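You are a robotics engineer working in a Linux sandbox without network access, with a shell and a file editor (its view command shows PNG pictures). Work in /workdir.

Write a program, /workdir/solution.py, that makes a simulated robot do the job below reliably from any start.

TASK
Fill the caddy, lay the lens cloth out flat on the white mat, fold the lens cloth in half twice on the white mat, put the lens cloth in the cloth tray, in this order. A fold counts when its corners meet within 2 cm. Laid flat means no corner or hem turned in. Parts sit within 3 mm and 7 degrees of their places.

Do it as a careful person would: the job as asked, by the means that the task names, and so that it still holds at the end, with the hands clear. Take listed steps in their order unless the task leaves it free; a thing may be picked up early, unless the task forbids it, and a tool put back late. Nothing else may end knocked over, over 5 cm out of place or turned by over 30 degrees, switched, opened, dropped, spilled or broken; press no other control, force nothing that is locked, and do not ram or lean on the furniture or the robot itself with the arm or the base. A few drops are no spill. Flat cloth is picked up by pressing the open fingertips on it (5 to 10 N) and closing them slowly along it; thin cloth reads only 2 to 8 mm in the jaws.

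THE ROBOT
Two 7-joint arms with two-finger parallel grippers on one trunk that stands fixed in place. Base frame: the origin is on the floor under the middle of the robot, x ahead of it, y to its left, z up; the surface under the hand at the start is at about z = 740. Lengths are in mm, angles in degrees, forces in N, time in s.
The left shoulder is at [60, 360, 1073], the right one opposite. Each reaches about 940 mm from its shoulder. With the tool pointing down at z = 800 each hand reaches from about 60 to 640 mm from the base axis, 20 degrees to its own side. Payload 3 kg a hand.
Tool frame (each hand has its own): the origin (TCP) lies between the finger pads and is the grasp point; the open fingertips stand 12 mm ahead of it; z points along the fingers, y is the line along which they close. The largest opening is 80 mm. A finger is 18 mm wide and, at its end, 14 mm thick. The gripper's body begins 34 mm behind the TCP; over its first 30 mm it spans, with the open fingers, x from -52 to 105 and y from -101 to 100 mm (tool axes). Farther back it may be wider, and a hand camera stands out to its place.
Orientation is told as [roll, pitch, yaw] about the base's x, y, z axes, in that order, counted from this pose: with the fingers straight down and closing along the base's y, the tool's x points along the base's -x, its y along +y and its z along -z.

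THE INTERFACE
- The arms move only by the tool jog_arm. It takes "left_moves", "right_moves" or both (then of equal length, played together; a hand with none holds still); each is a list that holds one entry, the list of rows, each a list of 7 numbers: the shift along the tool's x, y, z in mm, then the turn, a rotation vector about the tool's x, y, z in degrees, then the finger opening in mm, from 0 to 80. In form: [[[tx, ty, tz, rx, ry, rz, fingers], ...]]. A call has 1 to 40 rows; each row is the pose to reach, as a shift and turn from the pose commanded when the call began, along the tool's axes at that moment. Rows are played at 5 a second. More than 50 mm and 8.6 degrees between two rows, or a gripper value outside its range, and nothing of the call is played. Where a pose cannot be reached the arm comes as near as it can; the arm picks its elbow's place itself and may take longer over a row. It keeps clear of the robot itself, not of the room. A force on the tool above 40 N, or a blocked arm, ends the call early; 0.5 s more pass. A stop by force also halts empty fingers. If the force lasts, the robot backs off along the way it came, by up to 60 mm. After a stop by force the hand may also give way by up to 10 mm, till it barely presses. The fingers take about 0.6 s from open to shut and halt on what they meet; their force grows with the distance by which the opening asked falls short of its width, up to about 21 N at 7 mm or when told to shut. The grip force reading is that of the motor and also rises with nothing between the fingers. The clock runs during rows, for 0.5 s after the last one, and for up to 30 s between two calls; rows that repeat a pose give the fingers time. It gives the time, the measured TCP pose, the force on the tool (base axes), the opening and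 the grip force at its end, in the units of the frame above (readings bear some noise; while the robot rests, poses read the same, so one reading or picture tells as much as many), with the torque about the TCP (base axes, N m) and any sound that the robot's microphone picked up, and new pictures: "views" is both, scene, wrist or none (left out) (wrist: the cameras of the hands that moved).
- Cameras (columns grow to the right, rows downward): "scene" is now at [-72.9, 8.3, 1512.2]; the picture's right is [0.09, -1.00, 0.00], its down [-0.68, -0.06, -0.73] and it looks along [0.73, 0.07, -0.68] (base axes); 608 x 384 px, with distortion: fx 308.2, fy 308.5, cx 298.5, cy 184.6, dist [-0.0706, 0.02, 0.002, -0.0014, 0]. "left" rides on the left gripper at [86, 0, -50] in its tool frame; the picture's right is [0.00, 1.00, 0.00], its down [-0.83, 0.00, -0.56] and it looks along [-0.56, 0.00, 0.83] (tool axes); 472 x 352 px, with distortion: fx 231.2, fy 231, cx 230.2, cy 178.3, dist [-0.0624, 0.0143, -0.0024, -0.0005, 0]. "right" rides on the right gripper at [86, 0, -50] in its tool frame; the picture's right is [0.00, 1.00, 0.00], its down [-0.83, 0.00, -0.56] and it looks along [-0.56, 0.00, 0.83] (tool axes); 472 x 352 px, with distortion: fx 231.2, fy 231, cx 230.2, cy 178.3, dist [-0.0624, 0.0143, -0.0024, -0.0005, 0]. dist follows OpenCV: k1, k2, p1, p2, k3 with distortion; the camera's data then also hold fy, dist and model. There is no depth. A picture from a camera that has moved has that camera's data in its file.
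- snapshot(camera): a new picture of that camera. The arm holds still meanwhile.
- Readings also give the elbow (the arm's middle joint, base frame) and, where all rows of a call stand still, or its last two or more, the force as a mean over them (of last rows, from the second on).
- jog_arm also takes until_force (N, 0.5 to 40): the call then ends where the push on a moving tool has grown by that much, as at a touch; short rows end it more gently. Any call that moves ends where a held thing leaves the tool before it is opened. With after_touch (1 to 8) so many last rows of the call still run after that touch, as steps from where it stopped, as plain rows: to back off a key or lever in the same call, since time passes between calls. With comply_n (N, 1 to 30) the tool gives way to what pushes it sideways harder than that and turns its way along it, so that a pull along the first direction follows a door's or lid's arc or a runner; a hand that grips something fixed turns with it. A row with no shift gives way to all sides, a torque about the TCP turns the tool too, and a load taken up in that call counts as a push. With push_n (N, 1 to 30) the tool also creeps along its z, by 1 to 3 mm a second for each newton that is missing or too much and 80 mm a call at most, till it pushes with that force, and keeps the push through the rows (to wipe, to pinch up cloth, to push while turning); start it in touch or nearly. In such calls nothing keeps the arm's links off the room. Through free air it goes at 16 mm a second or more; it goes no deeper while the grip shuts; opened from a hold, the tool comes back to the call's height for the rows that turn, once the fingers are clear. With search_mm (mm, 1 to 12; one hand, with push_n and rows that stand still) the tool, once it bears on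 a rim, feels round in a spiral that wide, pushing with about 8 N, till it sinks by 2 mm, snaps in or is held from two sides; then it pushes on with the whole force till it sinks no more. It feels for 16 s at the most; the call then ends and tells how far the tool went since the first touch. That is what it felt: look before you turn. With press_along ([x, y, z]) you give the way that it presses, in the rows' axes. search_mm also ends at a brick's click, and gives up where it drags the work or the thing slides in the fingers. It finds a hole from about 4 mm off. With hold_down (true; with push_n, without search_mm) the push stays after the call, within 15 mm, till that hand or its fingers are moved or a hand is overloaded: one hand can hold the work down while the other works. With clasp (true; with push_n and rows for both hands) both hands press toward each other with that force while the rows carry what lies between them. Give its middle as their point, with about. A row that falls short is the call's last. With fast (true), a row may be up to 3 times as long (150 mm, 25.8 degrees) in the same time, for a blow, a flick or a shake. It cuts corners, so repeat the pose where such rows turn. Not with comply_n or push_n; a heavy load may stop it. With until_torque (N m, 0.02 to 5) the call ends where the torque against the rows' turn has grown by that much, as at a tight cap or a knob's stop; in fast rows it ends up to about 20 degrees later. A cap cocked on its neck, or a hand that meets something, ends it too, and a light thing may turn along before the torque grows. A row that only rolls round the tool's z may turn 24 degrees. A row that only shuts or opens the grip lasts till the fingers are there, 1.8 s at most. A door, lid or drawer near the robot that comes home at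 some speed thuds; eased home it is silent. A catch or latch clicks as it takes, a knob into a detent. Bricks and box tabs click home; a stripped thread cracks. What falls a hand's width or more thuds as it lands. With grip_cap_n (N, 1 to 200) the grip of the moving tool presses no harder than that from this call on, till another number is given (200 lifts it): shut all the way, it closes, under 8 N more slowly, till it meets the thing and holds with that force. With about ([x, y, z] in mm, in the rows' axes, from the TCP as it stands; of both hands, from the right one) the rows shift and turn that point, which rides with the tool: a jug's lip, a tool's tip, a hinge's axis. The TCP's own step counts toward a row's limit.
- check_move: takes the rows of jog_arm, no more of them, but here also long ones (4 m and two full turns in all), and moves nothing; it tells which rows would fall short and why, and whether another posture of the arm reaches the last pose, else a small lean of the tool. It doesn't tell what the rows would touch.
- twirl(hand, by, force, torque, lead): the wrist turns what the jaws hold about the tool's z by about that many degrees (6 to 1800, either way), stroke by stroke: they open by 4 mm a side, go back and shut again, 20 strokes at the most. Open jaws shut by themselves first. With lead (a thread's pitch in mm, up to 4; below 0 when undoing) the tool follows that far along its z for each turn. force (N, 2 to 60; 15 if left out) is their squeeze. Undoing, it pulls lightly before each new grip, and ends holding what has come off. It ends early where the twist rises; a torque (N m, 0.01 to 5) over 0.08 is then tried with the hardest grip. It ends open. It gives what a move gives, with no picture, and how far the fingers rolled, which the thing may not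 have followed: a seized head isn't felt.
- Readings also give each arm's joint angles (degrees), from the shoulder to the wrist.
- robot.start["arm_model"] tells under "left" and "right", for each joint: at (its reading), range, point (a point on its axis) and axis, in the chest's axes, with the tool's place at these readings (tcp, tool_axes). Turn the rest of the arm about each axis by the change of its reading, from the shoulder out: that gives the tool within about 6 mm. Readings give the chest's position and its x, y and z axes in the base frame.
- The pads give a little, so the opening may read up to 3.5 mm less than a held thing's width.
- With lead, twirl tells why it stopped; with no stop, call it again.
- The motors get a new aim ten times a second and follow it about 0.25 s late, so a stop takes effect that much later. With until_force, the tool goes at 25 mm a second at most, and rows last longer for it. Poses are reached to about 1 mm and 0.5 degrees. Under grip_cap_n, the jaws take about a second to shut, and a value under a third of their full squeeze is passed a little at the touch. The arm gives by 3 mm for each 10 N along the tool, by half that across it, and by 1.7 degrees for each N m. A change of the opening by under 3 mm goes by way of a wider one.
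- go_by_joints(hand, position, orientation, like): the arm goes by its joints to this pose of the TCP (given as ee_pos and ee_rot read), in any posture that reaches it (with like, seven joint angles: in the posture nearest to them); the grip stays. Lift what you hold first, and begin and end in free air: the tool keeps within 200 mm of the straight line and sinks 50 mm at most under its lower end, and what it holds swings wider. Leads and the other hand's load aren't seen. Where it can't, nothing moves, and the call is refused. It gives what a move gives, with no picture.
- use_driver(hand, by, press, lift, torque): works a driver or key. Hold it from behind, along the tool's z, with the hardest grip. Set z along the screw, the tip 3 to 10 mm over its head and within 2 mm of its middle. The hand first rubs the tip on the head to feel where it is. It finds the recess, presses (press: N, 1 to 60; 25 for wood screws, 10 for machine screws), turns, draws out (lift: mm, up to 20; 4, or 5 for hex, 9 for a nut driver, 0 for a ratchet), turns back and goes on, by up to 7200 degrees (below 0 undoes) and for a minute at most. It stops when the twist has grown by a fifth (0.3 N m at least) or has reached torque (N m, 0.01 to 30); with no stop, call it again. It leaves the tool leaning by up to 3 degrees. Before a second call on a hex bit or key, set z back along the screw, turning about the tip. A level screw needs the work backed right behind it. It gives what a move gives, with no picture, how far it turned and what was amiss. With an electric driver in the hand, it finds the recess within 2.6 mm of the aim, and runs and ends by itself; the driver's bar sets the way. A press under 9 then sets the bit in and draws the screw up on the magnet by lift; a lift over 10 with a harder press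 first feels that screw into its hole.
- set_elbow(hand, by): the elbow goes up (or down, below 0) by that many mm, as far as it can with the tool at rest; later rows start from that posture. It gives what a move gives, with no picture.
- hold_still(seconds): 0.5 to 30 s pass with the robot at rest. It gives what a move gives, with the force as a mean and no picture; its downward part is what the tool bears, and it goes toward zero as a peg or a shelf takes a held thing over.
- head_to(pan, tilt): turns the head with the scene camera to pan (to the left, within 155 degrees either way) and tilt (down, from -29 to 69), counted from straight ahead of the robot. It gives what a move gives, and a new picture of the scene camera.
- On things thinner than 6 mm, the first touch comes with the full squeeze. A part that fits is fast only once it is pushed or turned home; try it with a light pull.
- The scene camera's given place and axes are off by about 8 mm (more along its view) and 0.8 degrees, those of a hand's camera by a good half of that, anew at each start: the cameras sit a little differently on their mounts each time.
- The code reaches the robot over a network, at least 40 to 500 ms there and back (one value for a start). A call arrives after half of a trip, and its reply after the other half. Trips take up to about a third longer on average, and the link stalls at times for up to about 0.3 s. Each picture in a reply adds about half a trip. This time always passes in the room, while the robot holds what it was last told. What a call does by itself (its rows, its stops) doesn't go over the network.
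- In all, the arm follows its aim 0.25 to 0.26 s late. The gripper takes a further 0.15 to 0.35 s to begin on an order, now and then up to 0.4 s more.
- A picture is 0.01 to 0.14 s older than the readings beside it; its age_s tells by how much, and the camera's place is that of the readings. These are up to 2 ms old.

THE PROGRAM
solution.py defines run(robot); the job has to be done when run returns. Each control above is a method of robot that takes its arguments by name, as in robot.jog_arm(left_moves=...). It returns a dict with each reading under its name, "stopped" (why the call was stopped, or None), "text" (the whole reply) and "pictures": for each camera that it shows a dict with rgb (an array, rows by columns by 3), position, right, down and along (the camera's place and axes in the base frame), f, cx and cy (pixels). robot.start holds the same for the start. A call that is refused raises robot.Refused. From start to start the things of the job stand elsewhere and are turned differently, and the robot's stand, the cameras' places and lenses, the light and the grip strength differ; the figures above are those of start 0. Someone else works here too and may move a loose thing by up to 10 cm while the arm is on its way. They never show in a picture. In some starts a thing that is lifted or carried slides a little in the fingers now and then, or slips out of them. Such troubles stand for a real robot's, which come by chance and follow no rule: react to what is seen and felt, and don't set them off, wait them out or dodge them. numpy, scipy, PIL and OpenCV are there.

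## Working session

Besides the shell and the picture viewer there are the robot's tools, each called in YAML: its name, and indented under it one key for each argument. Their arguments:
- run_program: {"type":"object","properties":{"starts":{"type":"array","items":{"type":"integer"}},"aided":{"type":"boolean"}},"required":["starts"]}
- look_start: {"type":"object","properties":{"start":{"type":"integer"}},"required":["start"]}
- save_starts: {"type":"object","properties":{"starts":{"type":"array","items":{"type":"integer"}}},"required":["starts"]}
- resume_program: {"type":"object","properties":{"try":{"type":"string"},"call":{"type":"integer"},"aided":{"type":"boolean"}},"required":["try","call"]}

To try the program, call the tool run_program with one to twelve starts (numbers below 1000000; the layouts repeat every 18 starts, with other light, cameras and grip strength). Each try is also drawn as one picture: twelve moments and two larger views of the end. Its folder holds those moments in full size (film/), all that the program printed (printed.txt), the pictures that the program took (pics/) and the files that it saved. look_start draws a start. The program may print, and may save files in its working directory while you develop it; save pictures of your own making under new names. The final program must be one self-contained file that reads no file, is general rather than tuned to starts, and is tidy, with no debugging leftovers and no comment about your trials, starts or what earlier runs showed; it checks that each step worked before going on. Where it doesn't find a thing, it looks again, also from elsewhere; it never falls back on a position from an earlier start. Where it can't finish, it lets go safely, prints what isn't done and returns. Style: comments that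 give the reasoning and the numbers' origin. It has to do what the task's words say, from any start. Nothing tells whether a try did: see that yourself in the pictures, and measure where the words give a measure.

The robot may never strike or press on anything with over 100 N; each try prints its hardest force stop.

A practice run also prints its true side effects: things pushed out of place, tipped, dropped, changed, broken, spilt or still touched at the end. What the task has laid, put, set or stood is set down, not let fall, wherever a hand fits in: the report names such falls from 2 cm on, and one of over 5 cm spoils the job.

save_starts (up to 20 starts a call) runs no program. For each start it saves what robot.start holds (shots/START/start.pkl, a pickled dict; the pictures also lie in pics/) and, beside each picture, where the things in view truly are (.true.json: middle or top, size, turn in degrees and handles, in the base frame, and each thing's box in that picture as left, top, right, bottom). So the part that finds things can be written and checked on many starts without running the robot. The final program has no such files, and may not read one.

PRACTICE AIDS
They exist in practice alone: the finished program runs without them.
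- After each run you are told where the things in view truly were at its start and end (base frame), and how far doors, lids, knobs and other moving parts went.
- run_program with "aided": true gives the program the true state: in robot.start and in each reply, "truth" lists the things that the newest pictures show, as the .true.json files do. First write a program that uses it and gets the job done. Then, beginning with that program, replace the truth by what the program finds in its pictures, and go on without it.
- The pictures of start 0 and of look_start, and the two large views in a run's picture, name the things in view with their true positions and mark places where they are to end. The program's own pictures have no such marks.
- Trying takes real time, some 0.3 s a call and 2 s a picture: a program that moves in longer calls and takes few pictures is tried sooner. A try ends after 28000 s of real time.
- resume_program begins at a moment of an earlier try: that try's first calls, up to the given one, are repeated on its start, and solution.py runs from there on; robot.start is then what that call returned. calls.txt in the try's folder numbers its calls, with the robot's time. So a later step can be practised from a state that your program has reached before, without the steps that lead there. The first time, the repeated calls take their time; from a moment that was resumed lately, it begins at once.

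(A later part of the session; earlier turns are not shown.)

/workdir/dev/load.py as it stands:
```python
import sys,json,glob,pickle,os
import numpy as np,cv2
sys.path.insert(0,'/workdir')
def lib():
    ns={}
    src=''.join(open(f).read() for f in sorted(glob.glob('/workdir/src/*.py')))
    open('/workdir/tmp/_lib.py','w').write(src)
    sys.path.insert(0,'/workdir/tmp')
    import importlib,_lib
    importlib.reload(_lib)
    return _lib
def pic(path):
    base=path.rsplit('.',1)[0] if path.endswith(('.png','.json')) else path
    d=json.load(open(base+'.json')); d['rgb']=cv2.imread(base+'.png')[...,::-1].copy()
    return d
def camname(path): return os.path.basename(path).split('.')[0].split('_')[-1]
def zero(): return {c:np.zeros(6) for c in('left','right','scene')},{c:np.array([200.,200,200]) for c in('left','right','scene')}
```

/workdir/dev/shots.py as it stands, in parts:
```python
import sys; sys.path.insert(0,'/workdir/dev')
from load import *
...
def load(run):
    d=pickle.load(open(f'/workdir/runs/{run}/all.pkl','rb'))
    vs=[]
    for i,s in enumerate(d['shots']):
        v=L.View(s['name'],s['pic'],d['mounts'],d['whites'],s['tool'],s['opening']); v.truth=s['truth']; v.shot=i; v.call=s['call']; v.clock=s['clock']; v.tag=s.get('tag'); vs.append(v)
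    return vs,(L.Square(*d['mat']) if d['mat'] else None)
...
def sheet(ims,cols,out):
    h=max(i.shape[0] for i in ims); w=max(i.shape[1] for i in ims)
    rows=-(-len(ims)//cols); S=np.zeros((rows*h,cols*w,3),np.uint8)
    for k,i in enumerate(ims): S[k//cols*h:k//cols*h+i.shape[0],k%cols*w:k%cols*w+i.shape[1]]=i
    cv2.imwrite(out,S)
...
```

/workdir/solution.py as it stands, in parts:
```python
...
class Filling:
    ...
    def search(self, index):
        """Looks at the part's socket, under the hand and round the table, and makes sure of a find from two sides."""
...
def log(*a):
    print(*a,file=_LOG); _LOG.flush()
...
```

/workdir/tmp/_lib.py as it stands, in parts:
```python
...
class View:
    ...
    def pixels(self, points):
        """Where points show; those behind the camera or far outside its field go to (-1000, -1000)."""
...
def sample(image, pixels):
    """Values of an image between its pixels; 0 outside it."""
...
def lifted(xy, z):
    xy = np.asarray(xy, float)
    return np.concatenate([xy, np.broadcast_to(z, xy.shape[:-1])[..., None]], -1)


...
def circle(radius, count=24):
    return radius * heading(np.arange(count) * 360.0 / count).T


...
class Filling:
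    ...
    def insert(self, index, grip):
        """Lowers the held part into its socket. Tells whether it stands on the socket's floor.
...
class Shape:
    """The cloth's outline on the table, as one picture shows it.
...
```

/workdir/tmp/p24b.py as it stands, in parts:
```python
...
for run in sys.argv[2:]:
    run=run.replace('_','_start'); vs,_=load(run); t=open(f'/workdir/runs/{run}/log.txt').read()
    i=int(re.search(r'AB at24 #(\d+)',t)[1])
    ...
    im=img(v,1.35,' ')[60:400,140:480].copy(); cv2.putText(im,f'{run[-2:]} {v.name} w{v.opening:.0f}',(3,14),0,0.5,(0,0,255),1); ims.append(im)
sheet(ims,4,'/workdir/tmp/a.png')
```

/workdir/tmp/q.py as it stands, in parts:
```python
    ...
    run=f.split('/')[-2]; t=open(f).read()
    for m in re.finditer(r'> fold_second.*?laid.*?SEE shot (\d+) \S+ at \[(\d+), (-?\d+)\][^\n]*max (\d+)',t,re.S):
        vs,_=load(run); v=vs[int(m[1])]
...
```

```bash
cd /workdir; cat > tmp/grain.py <<'EOF'
import re,glob,sys,ast
import numpy as np
for f in sorted(sum((glob.glob(f'/workdir/runs/{r}*/log.txt') for r in sys.argv[1:]),[])):
    L=open(f).read().split('\n'); last=None; g=None; on=False
    for l in L:
        m=re.search(r'SEE.*TRUE (\[\[.*?\]\])',l)
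        if m:
            c=np.array(ast.literal_eval(m[1]),float)
            if on:
                o=order; print('      SEE  x',c[o,0].astype(int).tolist(),'y',c[o,1].astype(int).tolist(),re.search(r'max \d+',l)[0]); on=False
            last=c
        if '> fold_first' in l:
            d=last[2]-last[0]; g='A' if d[0]*d[1]<0 else 'B'; mid=last.mean(0)
            idx=lambda sx,sy:int(np.argmax((last-mid)@[sx,sy]))
            order=[idx(1,-1),idx(-1,-1),idx(-1,1),idx(1,1)]   # U-, L-, L+, U+
        if '> fold_second' in l and g:
            on=True; print(f.split('/')[-2],g,'x',last[order,0].astype(int).tolist(),'y',last[order,1].astype(int).tolist())
        m=re.match(r'(?:AB|FOUR) (\w+) #\d+ .*? x (\[.*?\]) y (\[.*?\]) z (\[.*?\]) (.*)',l)
        if m and on and m[1] not in('at24',):
            x,y,z=(np.array(ast.literal_eval(m[i]))[order].tolist() for i in (2,3,4)); print('     ',m[1][:6],'x',x,'y',y,*(['z',z] if max(z)>15 else []),m[5])
EOF
python3 tmp/grain.py 079 080 094 095; for r in 094 095; do f=$(ls runs/${r}*/solution.py | head -1); echo "== $r"; sed -n '/def pinch_strip/,/def corners_meet/p' $f | grep -v '^\s*#' | tail -32; done
```

```text
079_start0 A x [726, 725, 724, 723] y [-55, -53, 223, 219]
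079_start2 B x [723, 719, 722, 722] y [-51, -56, 216, 219]
      SEE  x [718, 717, 703, 705] y [176, 200, 201, 189] max 29
079_start9 B x [721, 721, 726, 726] y [47, 44, 316, 320]
      SEE  x [723, 725, 713, 716] y [270, 287, 291, 279] max 23
080_start10 A x [698, 711, 726, 725] y [-65, -52, 225, 202]
      SEE  x [672, 716, 702, 704] y [198, 197, 205, 182] max 44
080_start12 B x [714, 720, 720, 724] y [-47, -56, 219, 221]
      SEE  x [701, 716, 704, 713] y [179, 204, 199, 173] max 34
080_start13 B x [725, 723, 723, 724] y [97, 95, 368, 371]
      SEE  x [693, 705, 720, 720] y [314, 318, 288, 285] max 40
080_start4 B x [721, 723, 723, 725] y [46, 40, 315, 320]
      SEE  x [709, 708, 703, 709] y [294, 309, 306, 290] max 21
080_start5 B x [723, 720, 724, 723] y [51, 43, 314, 320]
      SEE  x [728, 731, 738, 736] y [72, 62, 289, 295] max 233
094_start37 A x [726, 728, 726, 724] y [-357, -355, -80, -82]
      SEE  x [737, 739, 734, 731] y [-107, -99, -93, -97] max 14
094_start38 A x [727, 726, 726, 727] y [-57, -56, 222, 219]
      SEE  x [693, 693, 724, 724] y [192, 204, 209, 193] max 35
094_start39 B x [716, 700, 726, 723] y [46, 32, 306, 318]
      SEE  x [706, 713, 742, 740] y [56, 46, 278, 283] max 239
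094_start40 B x [710, 701, 723, 717] y [47, 31, 306, 317]
      SEE  x [713, 716, 707, 702] y [301, 311, 296, 282] max 33
094_start41 A x [723, 725, 725, 723] y [42, 43, 321, 317]
      SEE  x [725, 733, 727, 720] y [295, 302, 306, 303] max 13
094_start43 B x [723, 724, 724, 723] y [48, 41, 318, 320]
      SEE  x [711, 716, 716, 715] y [290, 296, 304, 301] max 15
094_start44 B x [724, 723, 725, 724] y [-53, -57, 219, 219]
      SEE  x [710, 717, 714, 706] y [199, 198, 201, 198] max 14
094_start45 A x [716, 722, 725, 726] y [38, 42, 320, 310]
      SEE  x [696, 703, 726, 715] y [298, 304, 310, 307] max 32
094_start47 B x [729, 728, 726, 724] y [-54, -58, 220, 223]
      SEE  x [736, 594, 609, 701] y [199, 195, 239, 204] max 142
094_start47 B x [721, 727, 727, 726] y [-50, -58, 219, 222]
      SEE  x [701, 712, 736, 733] y [177, 216, 183, 184] max 41
094_start47 B x [725, 724, 727, 726] y [-52, -56, 220, 222]
094_start50 B x [724, 725, 726, 724] y [49, 43, 320, 324]
      SEE  x [693, 732, 753, 751] y [308, 291, 264, 268] max 75
094_start50 B x [714, 725, 727, 726] y [54, 42, 320, 322]
      SEE  x [656, 710, 725, 697] y [268, 320, 289, 298] max 75
095_start38 A x [725, 726, 725, 725] y [-56, -54, 223, 219]
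      pinche x [744, 733, 735, 721] y [-11, -36, 203, 203] max 239 l w1.9 r w7.3
      hang x [742, 630, 599, 725] y [280, 216, 204, 280] z [58, 1, 1, 63] max 172 l w1.9 r w1.9
      down x [747, 594, 594, 714] y [188, 240, 216, 205] max 162 l w1.9 r w4.3
      SEE  x [747, 590, 594, 716] y [187, 243, 216, 207] max 167
095_start39 A x [726, 725, 725, 723] y [44, 45, 322, 315]
      pinche x [725, 727, 750, 730] y [67, 67, 276, 278] max 211 l w2.9 r w1.9
      hang x [717, 722, 740, 714] y [343, 357, 365, 379] z [42, 38, 58, 55] max 38 l w2.9 r w1.9
      down x [723, 722, 750, 717] y [297, 304, 282, 300] max 38 l w3.0 r w2.0
      SEE  x [725, 725, 752, 726] y [293, 299, 279, 290] max 34
095_start40 A x [724, 727, 729, 722] y [42, 44, 322, 312]
      pinche x [730, 735, 732, 724] y [68, 66, 305, 283] z [2, 1, 4, 17] max 239 l w2.7 r w1.9
      hang x [723, 724, 747, 725] y [354, 352, 392, 398] z [49, 41, 48, 69] max 54 l w2.7 r w1.9
      down x [721, 717, 738, 723] y [300, 307, 309, 286] z [1, 1, 2, 18] max 32 l w2.7 r w1.9
      SEE  x [721, 717, 738, 737] y [300, 307, 308, 275] max 42
095_start41 A x [723, 721, 725, 725] y [43, 45, 320, 319]
      pinche x [716, 712, 743, 725] y [64, 46, 283, 291] max 245 l w2.0 r w2.0
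      hang x [719, 713, 742, 717] y [356, 351, 391, 390] z [40, 19, 60, 49] max 64 l w2.0 r w1.7
      down x [723, 710, 741, 718] y [295, 326, 290, 304] max 48 l w2.0 r w2.3
      SEE  x [723, 709, 739, 717] y [295, 325, 290, 303] max 46
095_start44 B x [724, 725, 724, 725] y [-54, -57, 218, 221]
      pinche x [716, 730, 710, 708] y [-33, -37, 199, 202] max 240 l w2.8 r w2.2
      hang x [709, 730, 701, 704] y [258, 259, 276, 294] z [40, 38, 40, 46] max 44 l w2.8 r w2.2
      down x [713, 732, 708, 707] y [197, 199, 204, 207] max 27 l w3.2 r w2.6
      SEE  x [714, 722, 698, 698] y [195, 198, 200, 200] max 25
095_start45 A x [720, 722, 725, 725] y [46, 45, 322, 320]
      pinche x [718, 716, 748, 734] y [66, 54, 275, 274] max 223 l w2.5 r w6.4
      hang x [710, 696, 743, 715] y [362, 360, 376, 387] z [40, 22, 65, 53] max 66 l w2.5 r w1.8
      down x [716, 703, 749, 721] y [293, 311, 282, 303] max 54 l w2.3 r w1.8
      SEE  x [716, 703, 745, 722] y [293, 311, 287, 295] max 48
095_start47 B x [727, 726, 724, 726] y [-51, -55, 222, 225]
      SEE  x [736, 742, 738, 736] y [-27, -31, 203, 207] max 238
095_start49 B x [724, 723, 726, 725] y [100, 95, 372, 373]
      pinche x [708, 720, 727, 727] y [118, 106, 343, 340] max 237 l w2.6 r w2.7
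      hang x [706, 715, 721, 711] y [368, 371, 376, 386] z [43, 20, 50, 53] max 36 l w2.1 r w2.4
      down x [709, 703, 721, 719] y [295, 326, 296, 295] max 35 l w2.7 r w2.9
      SEE  x [709, 704, 722, 720] y [293, 325, 294, 293] max 36
== 094
_TOP=[None]
_f2=Folding.fold_second
def _f22(self,s):
    OVER[:]=((16,11),(11,18))[int(self.bench.robot.start['pictures']['scene']['f']*10)%2]; log('VARIANT',OVER); _TOP[0]=None
    return _f2(self,s)
Folding.fold_second=_f22
_sm=Folding.smooth_top
def _sm2(self,*a):
    _sm(self,*a); ab(self.bench,'smoothed')
Folding.smooth_top=_sm2
def ab(b,tag,full=False):
    v=b.look('scene'); t=truth_of({'truth':v.truth},'lens cloth')
    if not t: return log('AB',tag,'no truth')
    c=np.array(t['own_corners'],float)
    log(f'AB {tag} c{_CLOCK[1]} x',c[:,0].astype(int).tolist(),'y',c[:,1].astype(int).tolist(),'z',(c[:,2]-742).astype(int).tolist(),'max',round(cdist(c,c).max()),*[f"{h[0]} w{b.arms.width(h)}" for h in HANDS if full])

_le=layer_edges
def layer_edges(*a):
    r=_le(*a); log('edges',r.round(1).tolist()); return r
_ps=Folding.pinch_strip
def _ps2(self,*a):
    r=_ps(self,*a); self.bench.look(OTHER[self.near_hand]); ab(self.bench,'pinched',True); return r
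Folding.pinch_strip=_ps2
def run(robot):
    b=begin(robot)
    try:
        b.survey(); Filling(b).run(); log('filled',f'c{_CLOCK[1]} {_CLOCK[0]:.0f}s real {time.time()-_T0:.0f}')
        keep(dict(obstacles=b.obstacles,tray=(b.tray.middle,b.tray.turn)),'bench')
        Folding(b).run(); log(f'DONE c{_CLOCK[1]} {_CLOCK[0]:.0f}s')
        b.park(*HANDS)
    except (Trouble,Mishap,robot.Refused) as e: log('TROUBLE',e); print('TROUBLE',e); b.look('left'); b.look('right'); b.look('scene')
    finally: save_all(b); log('real',round(time.time()-_T0))
== 095

        def at(hand, x, lean):
            return on_edge(middle + x * ahead, CLOTH_TOP, shape.turn - 180 * SIDE[hand], lean * ahead)

        self.come_down({near: shifted(at(near, crease - 12, 38), z=8), far: at(far, hem - 9, 2)}, 62, short=5)
        crease -= layer_edges(self.bench.look(near), middle + crease * ahead, -ahead)[0].min()
        for tries_left in (3, 2, 1, 0):
            lower, upper = hem + layer_edges(self.bench.look(far), middle + hem * ahead, ahead)
            bare = lower - upper
            if bare.min() > 11 or bare.max() > 19 or not tries_left:
                break
            self.press_evenly(far, at(far, upper.min() - 9, 2), 7)
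            self.stroke(far, (bare.mean() - 18) * ahead, 7)
            self.lift([far], 8)
        takes = {near: at(near, crease + 5, 38), far: at(far, min(upper.max() + 11, lower.min() - 2), -18)}
        self.press(near, takes[near], 7)
        self.ease(near, 2)
        self.press_evenly(far, takes[far], 7)
        self.close_slowly(HANDS, [*range(58, 23, -4), 24, 24])
        try:
            self.close_slowly(HANDS, [16, 8, 0, 0, 0])
        except Slip:
            for hand in sorted(set(HANDS) - self.holding):
                arms.go(hand, shifted(takes[hand], z=10), (shifted(takes[hand], z=10), 62), rest=3)
                self.press(hand, takes[hand], 6)
                self.close_slowly([hand], [*range(58, 0, -4), 0, 0, 0])
        apart = {near: -2 * ahead, far: 2 * ahead}
        upright = {near: 0.0, far: np.r_[0, 0, 0, 0, 8 * ahead]}
        self.together({h: shifted(arms.aim[h], *apart[h], 6) + upright[h] for h in HANDS})
        return {h: shifted(takes[h], *apart[h]) + upright[h] for h in HANDS}

    def corners_meet(self, shape, facing, ground, strokes=0):
```

```bash
cd /workdir; python3 tmp/grain.py 096 097; grep -h "AB at24" runs/09[67]*/log.txt | cut -c1-150; f=runs/094_start37/solution.py; sed -n '/def fold_second/,/def smooth_top/p' $f | head -80
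```

```text
096_start36 A x [723, 724, 725, 720] y [-54, -55, 223, 219]
      pinche x [724, 730, 728, 711] y [-35, -37, 205, 201] max 242 h 24 l w3.1 r w1.7
      down x [688, 696, 728, 715] y [186, 195, 203, 203] max 43 h 30 l w3.0 r w1.7
      SEE  x [690, 696, 728, 720] y [184, 194, 201, 196] max 42
096_start39 B x [723, 723, 724, 725] y [46, 43, 320, 320]
      pinche x [711, 723, 720, 702] y [62, 60, 303, 299] max 243 h 37 l w3.6 r w1.9
      down x [718, 720, 717, 693] y [297, 303, 308, 304] max 27 h 34 l w3.5 r w1.9
      SEE  x [717, 719, 715, 698] y [297, 303, 306, 300] max 21
096_start41 A x [722, 726, 724, 725] y [48, 45, 322, 318]
      pinche x [719, 734, 729, 711] y [66, 64, 301, 297] max 237 h 38 l w2.6 r w1.9
      down x [703, 710, 726, 716] y [290, 300, 304, 300] max 27 h 32 l w2.7 r w1.9
      SEE  x [703, 711, 726, 719] y [290, 300, 303, 294] max 26
096_start45 A x [725, 725, 723, 725] y [45, 47, 323, 323]
      pinche x [707, 720, 735, 731] y [64, 66, 305, 303] max 243 h 31 l w2.8 r w1.7
      down x [698, 705, 737, 730] y [294, 301, 305, 305] max 41 h 29 l w2.9 r w1.6
      SEE  x [699, 706, 740, 734] y [291, 301, 303, 302] max 43
096_start48 A x [725, 726, 700, 712] y [-48, -44, 228, 228]
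096_start51 B x [723, 723, 723, 723] y [-55, -58, 220, 221]
      pinche x [723, 731, 727, 723] y [-35, -38, 203, 199] max 241 h 22 l w3.4 r w1.4
      down x [729, 737, 726, 724] y [195, 203, 209, 207] max 14 h 29 l w3.7 r w1.4
      SEE  x [729, 737, 724, 723] y [194, 201, 207, 204] max 15
096_start52 B x [712, 725, 724, 726] y [-44, -57, 221, 222]
      pinche x [710, 728, 734, 729] y [-30, -37, 202, 199] max 239 h 29 l w2.8 r w1.5
      down x [712, 728, 716, 708] y [183, 199, 206, 205] max 24 h 32 l w2.9 r w1.5
      SEE  x [709, 725, 710, 705] y [179, 197, 201, 198] max 25
096_start53 B x [724, 722, 726, 725] y [48, 42, 321, 321]
      pinche x [714, 724, 730, 725] y [62, 62, 304, 301] max 243 h 22 l w3.3 r w2.3
      down x [725, 729, 720, 718] y [293, 301, 306, 306] max 15 h 28 l w3.5 r w2.3
      SEE  x [725, 729, 721, 721] y [291, 299, 304, 302] max 14
097_start54 A x [724, 725, 725, 725] y [-53, -56, 222, 220]
      pinche x [722, 725, 736, 714] y [-15, -41, 199, 195] max 240 h 52 l w1.7 r w3.0
      down x [704, 694, 727, 703] y [160, 200, 205, 201] max 51 h 31 l w1.7 r w1.9
      SEE  x [705, 694, 723, 699] y [159, 200, 206, 205] max 50
097_start55 A x [722, 724, 727, 726] y [-358, -356, -79, -84]
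      pinche x [719, 730, 735, 718] y [-339, -341, -100, -105] max 241 h 33 l w4.6 r w2.3
      down x [699, 695, 718, 710] y [-112, -100, -94, -99] max 26 h 29 l w1.9 r w2.2
      SEE  x [698, 692, 712, 706] y [-112, -100, -95, -101] max 22
097_start56 A x [725, 724, 726, 725] y [-56, -57, 220, 219]
      pinche x [711, 723, 732, 723] y [-27, -40, 202, 178] max 242 h 45 l w2.0 r w2.1
      down x [667, 703, 730, 706] y [183, 200, 205, 190] max 67 h 38 l w2.0 r w1.7
      SEE  x [667, 704, 733, 709] y [184, 201, 205, 190] max 70
097_start57 B x [717, 722, 725, 724] y [53, 40, 318, 320]
      pinche x [716, 734, 723, 720] y [78, 66, 302, 301] z [16, 1, 1, 2] max 236 h 25 l w2.2 r w8.2
      down x [715, 714, 716, 715] y [289, 302, 307, 305] max 18 h 31 l w2.2 r w7.7
      SEE  x [715, 714, 716, 717] y [288, 300, 305, 299] max 17
097_start58 B x [724, 724, 722, 721] y [49, 45, 322, 324]
      pinche x [726, 734, 726, 721] y [70, 67, 303, 304] max 237 h 25 l w2.6 r w1.7
      down x [734, 738, 728, 716] y [283, 298, 303, 302] max 26 h 31 l w2.8 r w1.7
      SEE  x [734, 738, 728, 725] y [282, 298, 303, 297] max 22
097_start59 A x [724, 723, 725, 721] y [46, 44, 321, 316]
      pinche x [707, 723, 729, 709] y [68, 63, 301, 294] max 238 h 33 l w3.0 r w9.6
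      down x [691, 699, 723, 716] y [290, 301, 308, 297] max 37 h 31 l w2.9 r w9.7
      SEE  x [691, 697, 718, 711] y [290, 301, 304, 294] max 30
097_start60 A x [725, 725, 726, 726] y [45, 46, 323, 320]
      pinche x [722, 728, 733, 718] y [67, 63, 302, 299] max 239 h 30 l w1.8 r w1.7
      down x [702, 711, 738, 706] y [295, 304, 303, 309] max 37 h 29 l w1.8 r w1.8
      SEE  x [702, 709, 735, 701] y [295, 302, 306, 308] max 35
097_start63 A x [724, 723, 724, 724] y [44, 45, 323, 321]
      pinche x [713, 727, 736, 716] y [62, 62, 300, 298] max 239 h 29 l w2.5 r w4.8
      down x [680, 704, 731, 697] y [284, 299, 303, 302] max 54 h 36 l w2.5 r w2.2
      SEE  x [680, 702, 718, 685] y [283, 298, 299, 295] max 41
097_start66 B x [719, 721, 727, 721] y [-53, -55, 220, 217]
097_start67 B x [726, 725, 725, 724] y [99, 94, 370, 372]
      pinche x [715, 729, 725, 721] y [115, 112, 355, 354] max 243 h 23 l w3.7 r w7.0
      down x [715, 717, 719, 719] y [294, 299, 308, 303] max 15 h 28 l w4.6 r w7.0
      SEE  x [715, 717, 719, 720] y [294, 299, 306, 302] max 13
AB at24 #56 c222 540s x [728, 727, 723, 711] y [213, -44, -43, 208] z [1, 1, 2, 14] max 257 h 21
AB at24 #68 c252 503s x [727, 728, 729, 723] y [50, 314, 311, 53] z [1, 3, 3, 2] max 264 h 16
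AB at24 #60 c234 527s x [722, 732, 733, 723] y [58, 55, 308, 306] z [2, 1, 1, 2] max 253 h 18
AB at24 #60 c238 524s x [731, 725, 721, 725] y [311, 62, 58, 311] z [4, 1, 2, 4] max 253 h 18
AB at24 #56 c223 462s x [728, 730, 728, 723] y [-47, 208, 207, -44] z [1, 1, 2, 2] max 255 h 17
AB at24 #56 c219 465s x [731, 732, 730, 718] y [-47, 211, 210, -39] z [1, 1, 2, 2] max 258 h 17
AB at24 #61 c241 523s x [726, 730, 728, 719] y [52, 313, 313, 55] z [1, 1, 2, 2] max 261 h 16
AB at24 #56 c227 460s x [709, 724, 728, 715] y [-40, -48, 211, 205] z [2, 2, 1, 2] max 259 h 42
AB at24 #56 c221 449s x [720, 726, 729, 715] y [-346, -348, -90, -100] z [2, 2, 1, 2] max 258 h 28
AB at24 #80 c299 681s x [711, 725, 732, 721] y [-43, -45, 205, 199] z [2, 4, 1, 2] max 250 h 48
AB at24 #56 c219 446s x [726, 709, 723, 725] y [52, 66, 309, 309] z [1, 16, 2, 1] max 257 h 20
AB at24 #66 c246 516s x [726, 719, 718, 723] y [55, 62, 314, 313] z [1, 2, 1, 1] max 259 h 19
AB at24 #65 c284 623s x [728, 712, 709, 722] y [310, 302, 61, 56] z [1, 8, 7, 11] max 254 h 34
AB at24 #70 c270 649s x [730, 725, 721, 717] y [312, 54, 56, 306] z [1, 1, 3, 2] max 258 h 19
AB at24 #56 c215 438s x [727, 714, 706, 723] y [313, 306, 57, 54] z [1, 2, 2, 3] max 259 h 43
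AB at24 #65 c242 496s x [727, 723, 718, 713] y [104, 366, 365, 109] z [1, 1, 2, 2] max 262 h 26
    def fold_second(self, shape):
        """Folds the strip along the line ahead."""
        way = heading(self.mat.turn + 90) * SIDE[self.tray_hand]        # the crease is to face the tray
        middle = shape.at(0, shape.span(heading(shape.turn + 90)).mean())
        # The half that comes to lie below goes the long way round the bend at the fingertips, and gets 7 more.
        takes = self.pinch_strip(shape, middle - 3.5 * way)
        # Ending 15 past the mat's middle, the hems touch down just on the mat.
        for on in sorted(range(-35, 130, 10), key=lambda on: abs(on - 15)):
            end = np.array([middle[0], self.mat.middle[1]]) + on * way
            stations = self.laying(takes, middle, shape.turn, end, way)
            if all(self.fits(h, p) and self.fits(h, shifted(p, *(45 * way))) for s in stations for h, p in s.items()):
                break
        self.lay_ridge(stations, way)
        return end + (self.CREASE - CLOTH_SIDE / 4) * way

    def pinch_strip(self, shape, middle):
        """Takes both layers of the strip into each hand, and gives the hands' poses.

        Fingertips move only the layer that they touch. So one hand pinches on the very crease, where the layers are
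        one, and lightly, since the mat would hold the lower layer back. At the other end the upper hem is slid back
        and the lower one pinched. The upper layer then rides into the jaws, lying snugly on that ridge.
        """
        arms, far, near = self.arms, self.near_hand, OTHER[self.near_hand]
        ahead = heading(shape.turn)
        crease, hem = shape.span(ahead, (middle - shape.middle) @ left_of(ahead))

        def at(hand, x, lean):
            return on_edge(middle + x * ahead, CLOTH_TOP, shape.turn - 180 * SIDE[hand], lean * ahead)

        # To leave room for the other's palm, the near hand leans back by 38, camera up, and waits behind the crease.
        self.come_down({near: shifted(at(near, crease - 12, 38), z=8), far: at(far, hem - 9, 2)}, 62, short=5)
        # The crease and the hems are wavy, so each hand takes its aim from close by.
        crease -= layer_edges(self.bench.look(near), middle + crease * ahead, -ahead)[0].min()
        for tries_left in (3, 2, 1, 0):
            lower, upper = hem + layer_edges(self.bench.look(far), middle + hem * ahead, ahead)
            bare = min(lower - upper)
            if bare > OVER[0] + 1 or not tries_left:
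                break
            self.press(far, at(far, upper.min() - 9, 2), 7, (bare - OVER[0] - 7) * ahead)
            self.lift([far], 8)
        # Leaning by 11, the far fingertips touch with one edge, and their last 2 mm stand over the upper hem.
        takes = {near: at(near, crease + 5, 38), far: at(far, min(upper.max() + OVER[0], lower.min() - 2), -OVER[1])}
        self.press(near, takes[near], 7)
        self.ease(near, 2)
        self.press(far, takes[far], 7)
        self.close_slowly(HANDS, [*range(58, 23, -4), 24, 24])
        try:
            self.close_slowly(HANDS, [16, 8, 0, 0, 0])
        except Slip:
            for hand in sorted(set(HANDS) - self.holding):
                arms.go(hand, shifted(takes[hand], z=10), (shifted(takes[hand], z=10), 62), rest=3)
                self.press(hand, takes[hand], 6)
                self.close_slowly([hand], [*range(58, 0, -4), 0, 0, 0])
        # 4 mm more between the hands draw the ridge straight.
        apart = {near: -2 * ahead, far: 2 * ahead}
        upright = {near: 0.0, far: np.r_[0, 0, 0, 0, (OVER[1] - 10) * ahead]}
        self.together({h: shifted(arms.aim[h], *apart[h], 6) + upright[h] for h in HANDS})
        return {h: shifted(takes[h], *apart[h]) + upright[h] for h in HANDS}

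    def smooth_top(self, shape, facing, ground):
```

```bash
cd /workdir; cat > tmp/q2.py <<'EOF'
import sys,re,glob; sys.path.insert(0,'/workdir/dev')
from shots import *
import numpy as np
ims=[]
for run in sys.argv[2:]:
    run=run.replace('_','_start'); t=open(f'/workdir/runs/{run}/log.txt').read(); vs,_=load(run)
    k=t.rindex('> fold_second'); m=list(re.finditer(r'SEE shot (\d+) \S+ at \[(\d+), (-?\d+)\]',t[:k]))[-1]
    c=np.array([float(m[2]),float(m[3])]); sh=L.Shape(vs[int(m[1])])
    v=vs[int(re.search(r'AB '+sys.argv[1]+r' #(\d+)',t[k:])[1])]
    kk=1.4; sx=np.arange(-105,105,1/kk); sy=np.arange(-160,160,1/kk); xy=np.stack(np.meshgrid(-sx,-sy,indexing='ij'),-1)+c
    im=np.clip(L.sample(v.raw,v.pixels(L.lifted(xy,744))),0,255).astype(np.uint8)[...,::-1].copy()
    for q in sh.rim[::2]: cv2.circle(im,(int((160-(q[1]-c[1]))*kk),int((105-(q[0]-c[0]))*kk)),0,(0,0,255),-1)
    cv2.putText(im,run[-2:],(3,14),0,0.5,(0,0,255),1); ims.append(im)
sheet(ims,3,'/workdir/tmp/a.png')
EOF
python3 tmp/q2.py pinched 096_36 096_45 097_63 097_54 097_60 097_59 096_53 097_57 097_58 097_67 096_51 096_41
```

```text
(no output)
```

View /workdir/tmp/a.png

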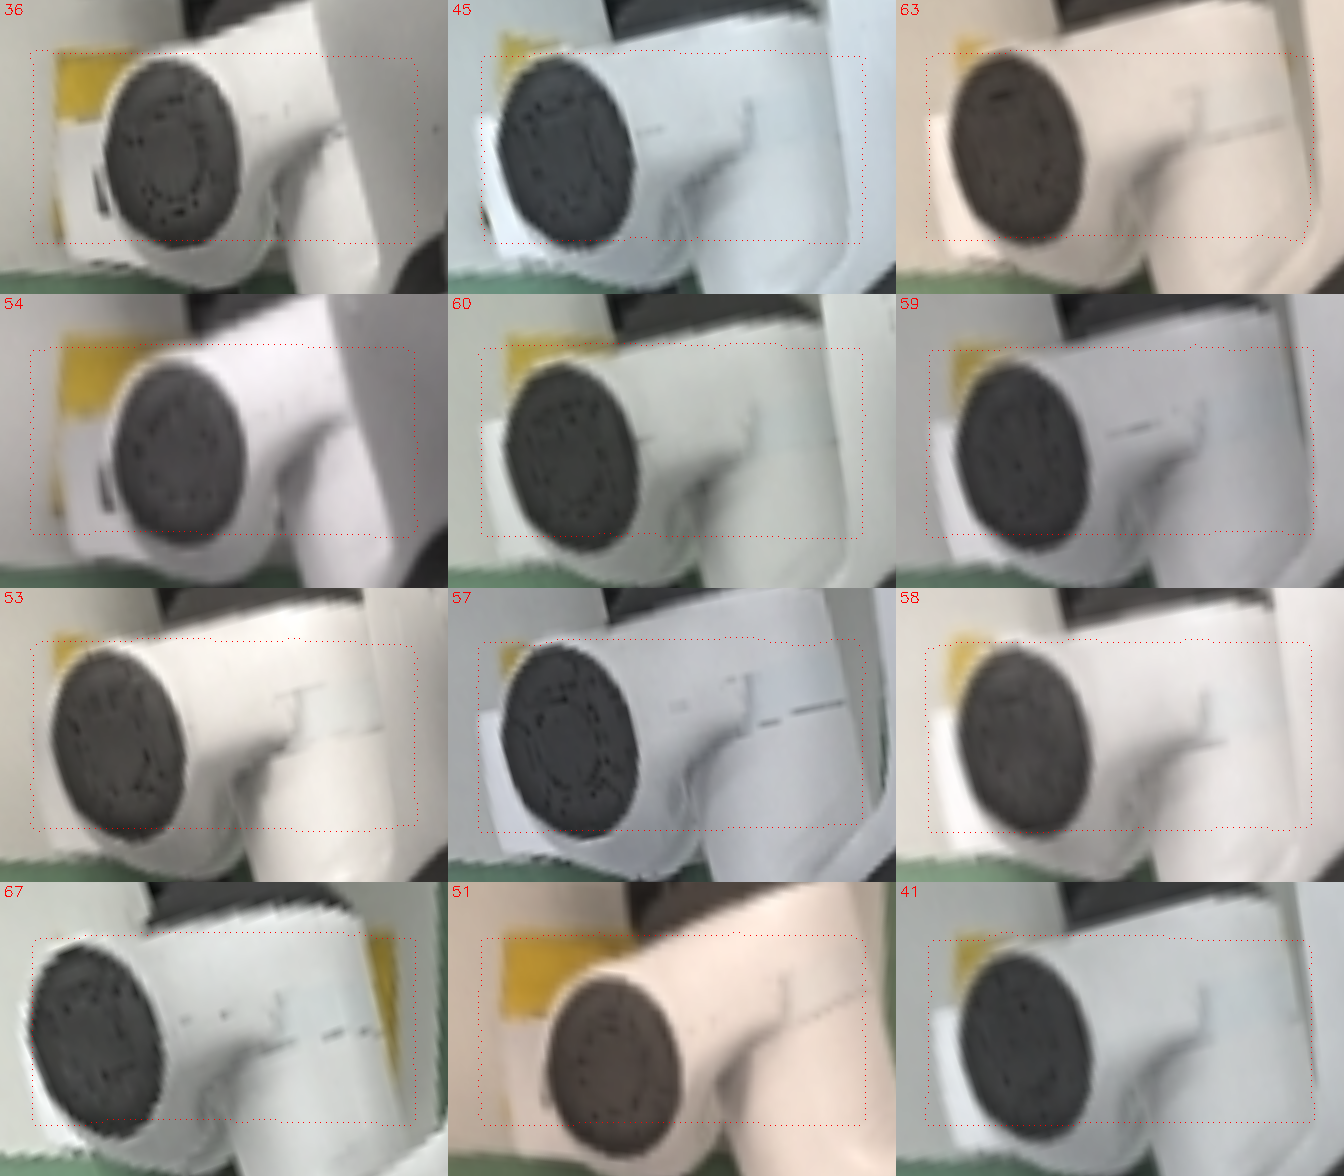

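```bash
cd /workdir; for d in runs/08[1-9]* runs/09[0-3]*; do echo "$d $(stat -c %y $d/solution.py | cut -c12-19) $(stat -c %y $d/film.png | cut -c12-19) $(head -1 $d/calls.txt | cut -c1-120) | $(grep -m1 -i 'resum\|repeat' $d/calls.txt $d/printed.txt | cut -c1-150) | $(grep -m1 'SEE' $d/log.txt | cut -c1-170) $(tail -1 $d/log.txt)"; done; cat dev/rs.py; cat dev/restore.py; ls -t dev | head -20
```

```text
runs/081_start2 02:44:40 00:00:00 1 3.2 s jog_arm |  | [622s c4] SEE shot 1 a0.468 at [661, 81] t1 [144, 280] blunt 15 hems 3  TRUE [[719, -56], [723, -51], [722, 219], [722, 216]] sides [272, 6, 270, 3] max 275 top 752 open  real 177
runs/082_start2 03:35:20 00:00:00 1 3.2 s jog_arm |  | [622s c4] SEE shot 1 a0.471 at [661, 82] t1 [143, 278] blunt 15 hems 3  TRUE [[719, -56], [723, -51], [722, 219], [722, 216]] sides [272, 6, 270, 3] max 275 top 752 open  real 187
runs/083_start2 03:42:47 00:00:00 1 3.2 s jog_arm |  | [622s c4] SEE shot 1 a0.471 at [661, 82] t1 [143, 278] blunt 15 hems 3  TRUE [[719, -56], [723, -51], [722, 219], [722, 216]] sides [272, 6, 270, 3] max 275 top 752 open  real 181
runs/084_start2 03:48:37 00:00:00 1 3.2 s jog_arm |  | [622s c4] SEE shot 1 a0.471 at [661, 82] t1 [143, 278] blunt 15 hems 3  TRUE [[719, -56], [723, -51], [722, 219], [722, 216]] sides [272, 6, 270, 3] max 275 top 752 open  real 274
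runs/085_start2 04:00:08 00:00:00 1 3.2 s jog_arm |  | [622s c4] SEE shot 1 a0.471 at [661, 82] t1 [143, 278] blunt 15 hems 3  TRUE [[719, -56], [723, -51], [722, 219], [722, 216]] sides [272, 6, 270, 3] max 275 top 752 open  real 327
runs/086_start2 04:08:35 00:00:00 1 3.2 s jog_arm |  | [622s c4] SEE shot 1 a0.471 at [661, 82] t1 [143, 278] blunt 15 hems 3  TRUE [[719, -56], [723, -51], [722, 219], [722, 216]] sides [272, 6, 270, 3] max 275 top 752 open  real 354
runs/087_start2 04:17:05 00:00:00 1 3.2 s jog_arm |  | [622s c4] SEE shot 1 a0.471 at [661, 82] t1 [143, 278] blunt 15 hems 3  TRUE [[719, -56], [723, -51], [722, 219], [722, 216]] sides [272, 6, 270, 3] max 275 top 752 open  real 336
runs/088_start2 04:25:55 00:00:00 1 3.2 s jog_arm |  | [622s c4] SEE shot 1 a0.471 at [661, 82] t1 [143, 278] blunt 15 hems 3  TRUE [[719, -56], [723, -51], [722, 219], [722, 216]] sides [272, 6, 270, 3] max 275 top 752 open  real 384
runs/089_start2 04:38:23 00:00:00 1 3.2 s jog_arm |  | [622s c4] SEE shot 1 a0.471 at [661, 82] t1 [143, 278] blunt 15 hems 3  TRUE [[719, -56], [723, -51], [722, 219], [722, 216]] sides [272, 6, 270, 3] max 275 top 752 open  real 123
runs/090_start2 04:42:39 00:00:00 1 3.2 s jog_arm |  | [622s c4] SEE shot 1 a0.471 at [661, 82] t1 [143, 278] blunt 15 hems 3  TRUE [[719, -56], [723, -51], [722, 219], [722, 216]] sides [272, 6, 270, 3] max 275 top 752 open  real 43
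runs/091_start2 04:44:54 00:00:00 1 3.2 s jog_arm |  | [622s c4] SEE shot 1 a0.471 at [661, 82] t1 [143, 278] blunt 15 hems 3  TRUE [[719, -56], [723, -51], [722, 219], [722, 216]] sides [272, 6, 270, 3] max 275 top 752 open  real 324
runs/092_start2 04:53:29 00:00:00 1 3.2 s jog_arm |  | [622s c4] SEE shot 1 a0.469 at [661, 81] t1 [144, 279] blunt 14 hems 3  TRUE [[719, -56], [723, -51], [722, 219], [722, 216]] sides [272, 6, 270, 3] max 275 top 752 open  real 379
runs/093_start2 05:01:49 00:00:00 1 3.2 s jog_arm |  | [622s c4] SEE shot 1 a0.467 at [661, 81] t1 [144, 279] blunt 16 hems 3  TRUE [[719, -56], [723, -51], [722, 219], [722, 216]] sides [272, 6, 270, 3] max 275 top 752 open  real 497

_REST={'079_start2': ({'left': [-4.537, 4.917, 9.51, -0.084, 0.184, 0.09], 'right': [3.01, 1.578, 6.034, 0.343, 0.252, 0.34], 'scene': [-2.972, -2.349, 21.402, 0.464, 0.41, 0.676]}, {'left': [191.508, 194.212, 178.885], 'right': [193.933, 203.504, 197.275], 'scene': [191.0, 191.793, 181.0]}, ([739.812, 100.153], -0.017301975519259057, 339.46216803188986), ([920.0, -224.0], 21.0, 190), ([812.0, 416.0], 0.0), 279.4), '079_start9': ({'left': [1.596, -0.412, -3.659, 0.252, -0.043, -0.27], 'right': [-2.552, 5.439, -8.008, 0.424, 0.423, 0.484], 'scene': [4.087, 1.506, 9.734, 0.289, 0.53, -0.815]}, {'left': [187.039, 194.938, 192.656], 'right': [153.25, 161.938, 157.436], 'scene': [177.562, 188.938, 188.0]}, ([739.612, 199.325], -0.06064283298298081, 339.1284441713915), ([888.0, -120.0], -1.0, 190), ([808.0, 516.0], 0.0), 272.0), '079_start0': ({'left': [-1.212, -1.42, -3.525, -0.171, -0.227, -0.066], 'right': [3.186, 0.339, -2.443, -0.234, 0.475, 0.273], 'scene': [-2.015, -4.057, -19.409, -0.49, 0.646, -0.917]}, {'left': [203.094, 202.531, 188.234], 'right': [207.0, 205.568, 193.531],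 'scene': [210.312, 203.25, 188.392]}, ([739.691, 99.977], -0.0010609697992205148, 339.5319284210691), ([852.0, -244.0], 7.0, 190), ([816.0, 416.0], 0.0), 308.2)}
def restore(b):
    f=b.robot.snapshot(camera='scene')['pictures']['scene']['f']
    mo,wh,mat,tray,cad,_=min(_REST.values(),key=lambda r:abs(r[5]-f))
    b.mounts.update({k:np.array(v) for k,v in mo.items()}); b.whites.update({k:np.array(v) for k,v in wh.items()})
    b.mat=Square(*mat); b.tray=Square(*tray); c=Caddy(np.array(cad[0]),cad[1]); parts=make_parts()
    for i,p in enumerate(parts): p.place,p.axes=lifted(c.socket(i),Caddy.FLOOR),np.eye(3)
    b.obstacles=np.concatenate([c.skin()]+[p.skin() for p in parts]); b.first_views=[b.look('scene')]
    for h in HANDS:
        if b.arms.width(h)<14: b.arms.opening[h]=0

import sys,pickle,numpy as np
sys.path.insert(0,'/workdir/dev')
from shots import *
r=lambda a:[round(float(x),3) for x in a]
out={}
for run in sys.argv[1:]:
    d=pickle.load(open(f'/workdir/runs/{run}/all.pkl','rb')); vs,mat=load(run); t=L.find_tray(vs[:6]); cad=L.find_caddy(vs[:6],mat)
    out[run]=({k:r(v) for k,v in d['mounts'].items()},{k:r(v) for k,v in d['whites'].items()},(r(mat.middle),float(mat.turn),float(mat.side)),(r(t.middle),t.turn,190),(r(cad.middle),float(cad.turn)),float(d['shots'][0]['pic']['f']))
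print(f'''
_REST={out}
def restore(b):
    f=b.robot.snapshot(camera='scene')['pictures']['scene']['f']
    mo,wh,mat,tray,cad,_=min(_REST.values(),key=lambda r:abs(r[5]-f))
    b.mounts.update({{k:np.array(v) for k,v in mo.items()}}); b.whites.update({{k:np.array(v) for k,v in wh.items()}})
    b.mat=Square(*mat); b.tray=Square(*tray); c=Caddy(np.array(cad[0]),cad[1]); parts=make_parts()
    for i,p in enumerate(parts): p.place,p.axes=lifted(c.socket(i),Caddy.FLOOR),np.eye(3)
    b.obstacles=np.concatenate([c.skin()]+[p.skin() for p in parts]); b.first_views=[b.look('scene')]
    for h in HANDS:
        if b.arms.width(h)<14: b.arms.opening[h]=0
''')
b2.py
fl.py
c2.py
ed.py
cadlog.py
b1.py
c5.py
tw.py
c4.py
c3.py
p.py
c1.py
hands.py
b3.py
t_edges.py
tipcrop.py
ab.py
zoom.py
t_hem.py
log.py
```

```bash
cd /workdir; sed -n '/> fold_second/,/SEE/p' runs/097_start63/log.txt | cut -c1-200; awk '$1>=189 && $1<=226' runs/097_start63/calls.txt | cut -c1-100; awk '$1>=189 && $1<=226' runs/097_start63/joints.txt | sed 's/, \[[^]]*\])/)/g' | cut -c1-120; cat dev/load.py
```

```text
  > fold_second c191
edges [[3.0, 2.5], [3.0, 2.5]]
edges [[4.0, 3.5], [4.0, 3.5]]
  EVEN left +0.00 F 6.5
edges [[4.0, 3.5], [-11.0, -13.0]]
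  EVEN right +0.15 +0.05 F 6.0
  EVEN left +0.09 +0.11 -0.18 -0.04 F 6.3
  BEFORE l -0.04 F6.3 r +0.06 F7.4 432s
AB at24 #56 c215 438s x [727, 714, 706, 723] y [313, 306, 57, 54] z [1, 2, 2, 3] max 259 h 43
  BEFORE l -0.05 F6.7 r -0.09 F5.6 438s
AB pinched #57 c218 442s x [736, 716, 713, 727] y [300, 298, 62, 62] z [1, 2, 3, 3] max 239 h 29 l w2.5 r w4.8
AB down #58 c223 452s x [731, 697, 680, 704] y [303, 302, 284, 299] z [1, 2, 0, 1] max 54 h 36 l w2.5 r w2.2
  laid 458s
[465s c228] SEE shot 59 a0.240 at [660, 216] t6 [135, 154] blunt 25 hems 0  TRUE [[718, 299], [685, 295], [680, 283], [702, 298]] sides [16, 33, 13, 26] max 41 top 778 open 0.26
189 397.9 s jog_arm
190 402.0 s jog_arm
191 402.1 s snapshot
192 407.5 s jog_arm
193 409.1 s jog_arm
194 410.7 s go_by_joints
195 412.6 s jog_arm
196 413.8 s jog_arm
197 413.8 s snapshot
198 413.9 s snapshot
199 415.1 s jog_arm
200 416.8 s jog_arm
201 418.9 s jog_arm
202 419.9 s jog_arm
203 419.9 s snapshot
204 421.9 s jog_arm
205 423.7 s jog_arm
206 424.8 s jog_arm
207 426.8 s jog_arm
208 428.5 s jog_arm
209 429.7 s jog_arm
210 430.8 s jog_arm
211 432.0 s jog_arm
212 438.1 s jog_arm
213 438.2 s snapshot
214 438.2 s snapshot
215 438.3 s snapshot
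216 440.9 s jog_arm
217 441.7 s jog_arm
218 441.8 s snapshot
219 443.3 s jog_arm
220 445.5 s jog_arm
221 448.2 s jog_arm
222 452.0 s jog_arm
223 452.0 s snapshot
224 456.0 s jog_arm
225 457.6 s jog_arm
226 463.4 s jog_arm
189 398 jog_ ([561, 300, 863]) ([561, 75, 866])
190 402 jog_ ([563, 182, 1030]) ([460, -216, 1029])
192 408 jog_ ([706, 279, 942]) ([567, 41, 941])
193 409 jog_ ([725, 292, 930]) ([580, 75, 929])
194 411 go_b ([725, 292, 930]) ([580, 76, 929])
195 413 jog_ ([724, 182, 796]) ([581, 186, 804])
196 414 jog_ ([724, 182, 761]) ([580, 183, 772])
199 415 jog_ ([729, 182, 761]) ([580, 184, 772])
200 417 jog_ ([730, 183, 756]) ([580, 183, 772])
201 419 jog_ ([713, 183, 756]) ([580, 183, 772])
202 420 jog_ ([710, 183, 760]) ([580, 184, 772])
204 422 jog_ ([710, 183, 760]) ([596, 183, 764])
205 424 jog_ ([710, 183, 760]) ([596, 184, 758])
206 425 jog_ ([710, 183, 760]) ([595, 184, 758])
207 427 jog_ ([720, 183, 763]) ([596, 184, 758])
208 428 jog_ ([721, 183, 758]) ([596, 184, 758])
209 430 jog_ ([721, 183, 758]) ([596, 184, 758])
210 431 jog_ ([720, 183, 758]) ([596, 184, 758])
211 432 jog_ ([720, 183, 758]) ([596, 184, 758])
212 438 jog_ ([721, 182, 758]) ([596, 184, 759])
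216 441 jog_ ([721, 183, 758]) ([596, 185, 759])
217 442 jog_ ([720, 182, 759]) ([595, 183, 761])
219 443 jog_ ([722, 183, 809]) ([595, 184, 811])
220 446 jog_ ([721, 184, 925]) ([595, 184, 926])
221 448 jog_ ([721, 360, 913]) ([594, 359, 914])
222 452 jog_ ([721, 185, 768]) ([594, 185, 770])
224 456 jog_ ([723, 140, 767]) ([592, 139, 767])
225 458 jog_ ([721, 139, 869]) ([593, 138, 867])
226 463 jog_ ([587, 234, 1013]) ([475, -143, 1016])
import sys,json,glob,pickle,os
import numpy as np,cv2
sys.path.insert(0,'/workdir')
def lib():
    ns={}
    src=''.join(open(f).read() for f in sorted(glob.glob('/workdir/src/*.py')))
    open('/workdir/tmp/_lib.py','w').write(src)
    sys.path.insert(0,'/workdir/tmp')
    import importlib,_lib
    importlib.reload(_lib)
    return _lib
def pic(path):
    base=path.rsplit('.',1)[0] if path.endswith(('.png','.json')) else path
    d=json.load(open(base+'.json')); d['rgb']=cv2.imread(base+'.png')[...,::-1].copy()
    return d
def camname(path): return os.path.basename(path).split('.')[0].split('_')[-1]
def zero(): return {c:np.zeros(6) for c in('left','right','scene')},{c:np.array([200.,200,200]) for c in('left','right','scene')}
```

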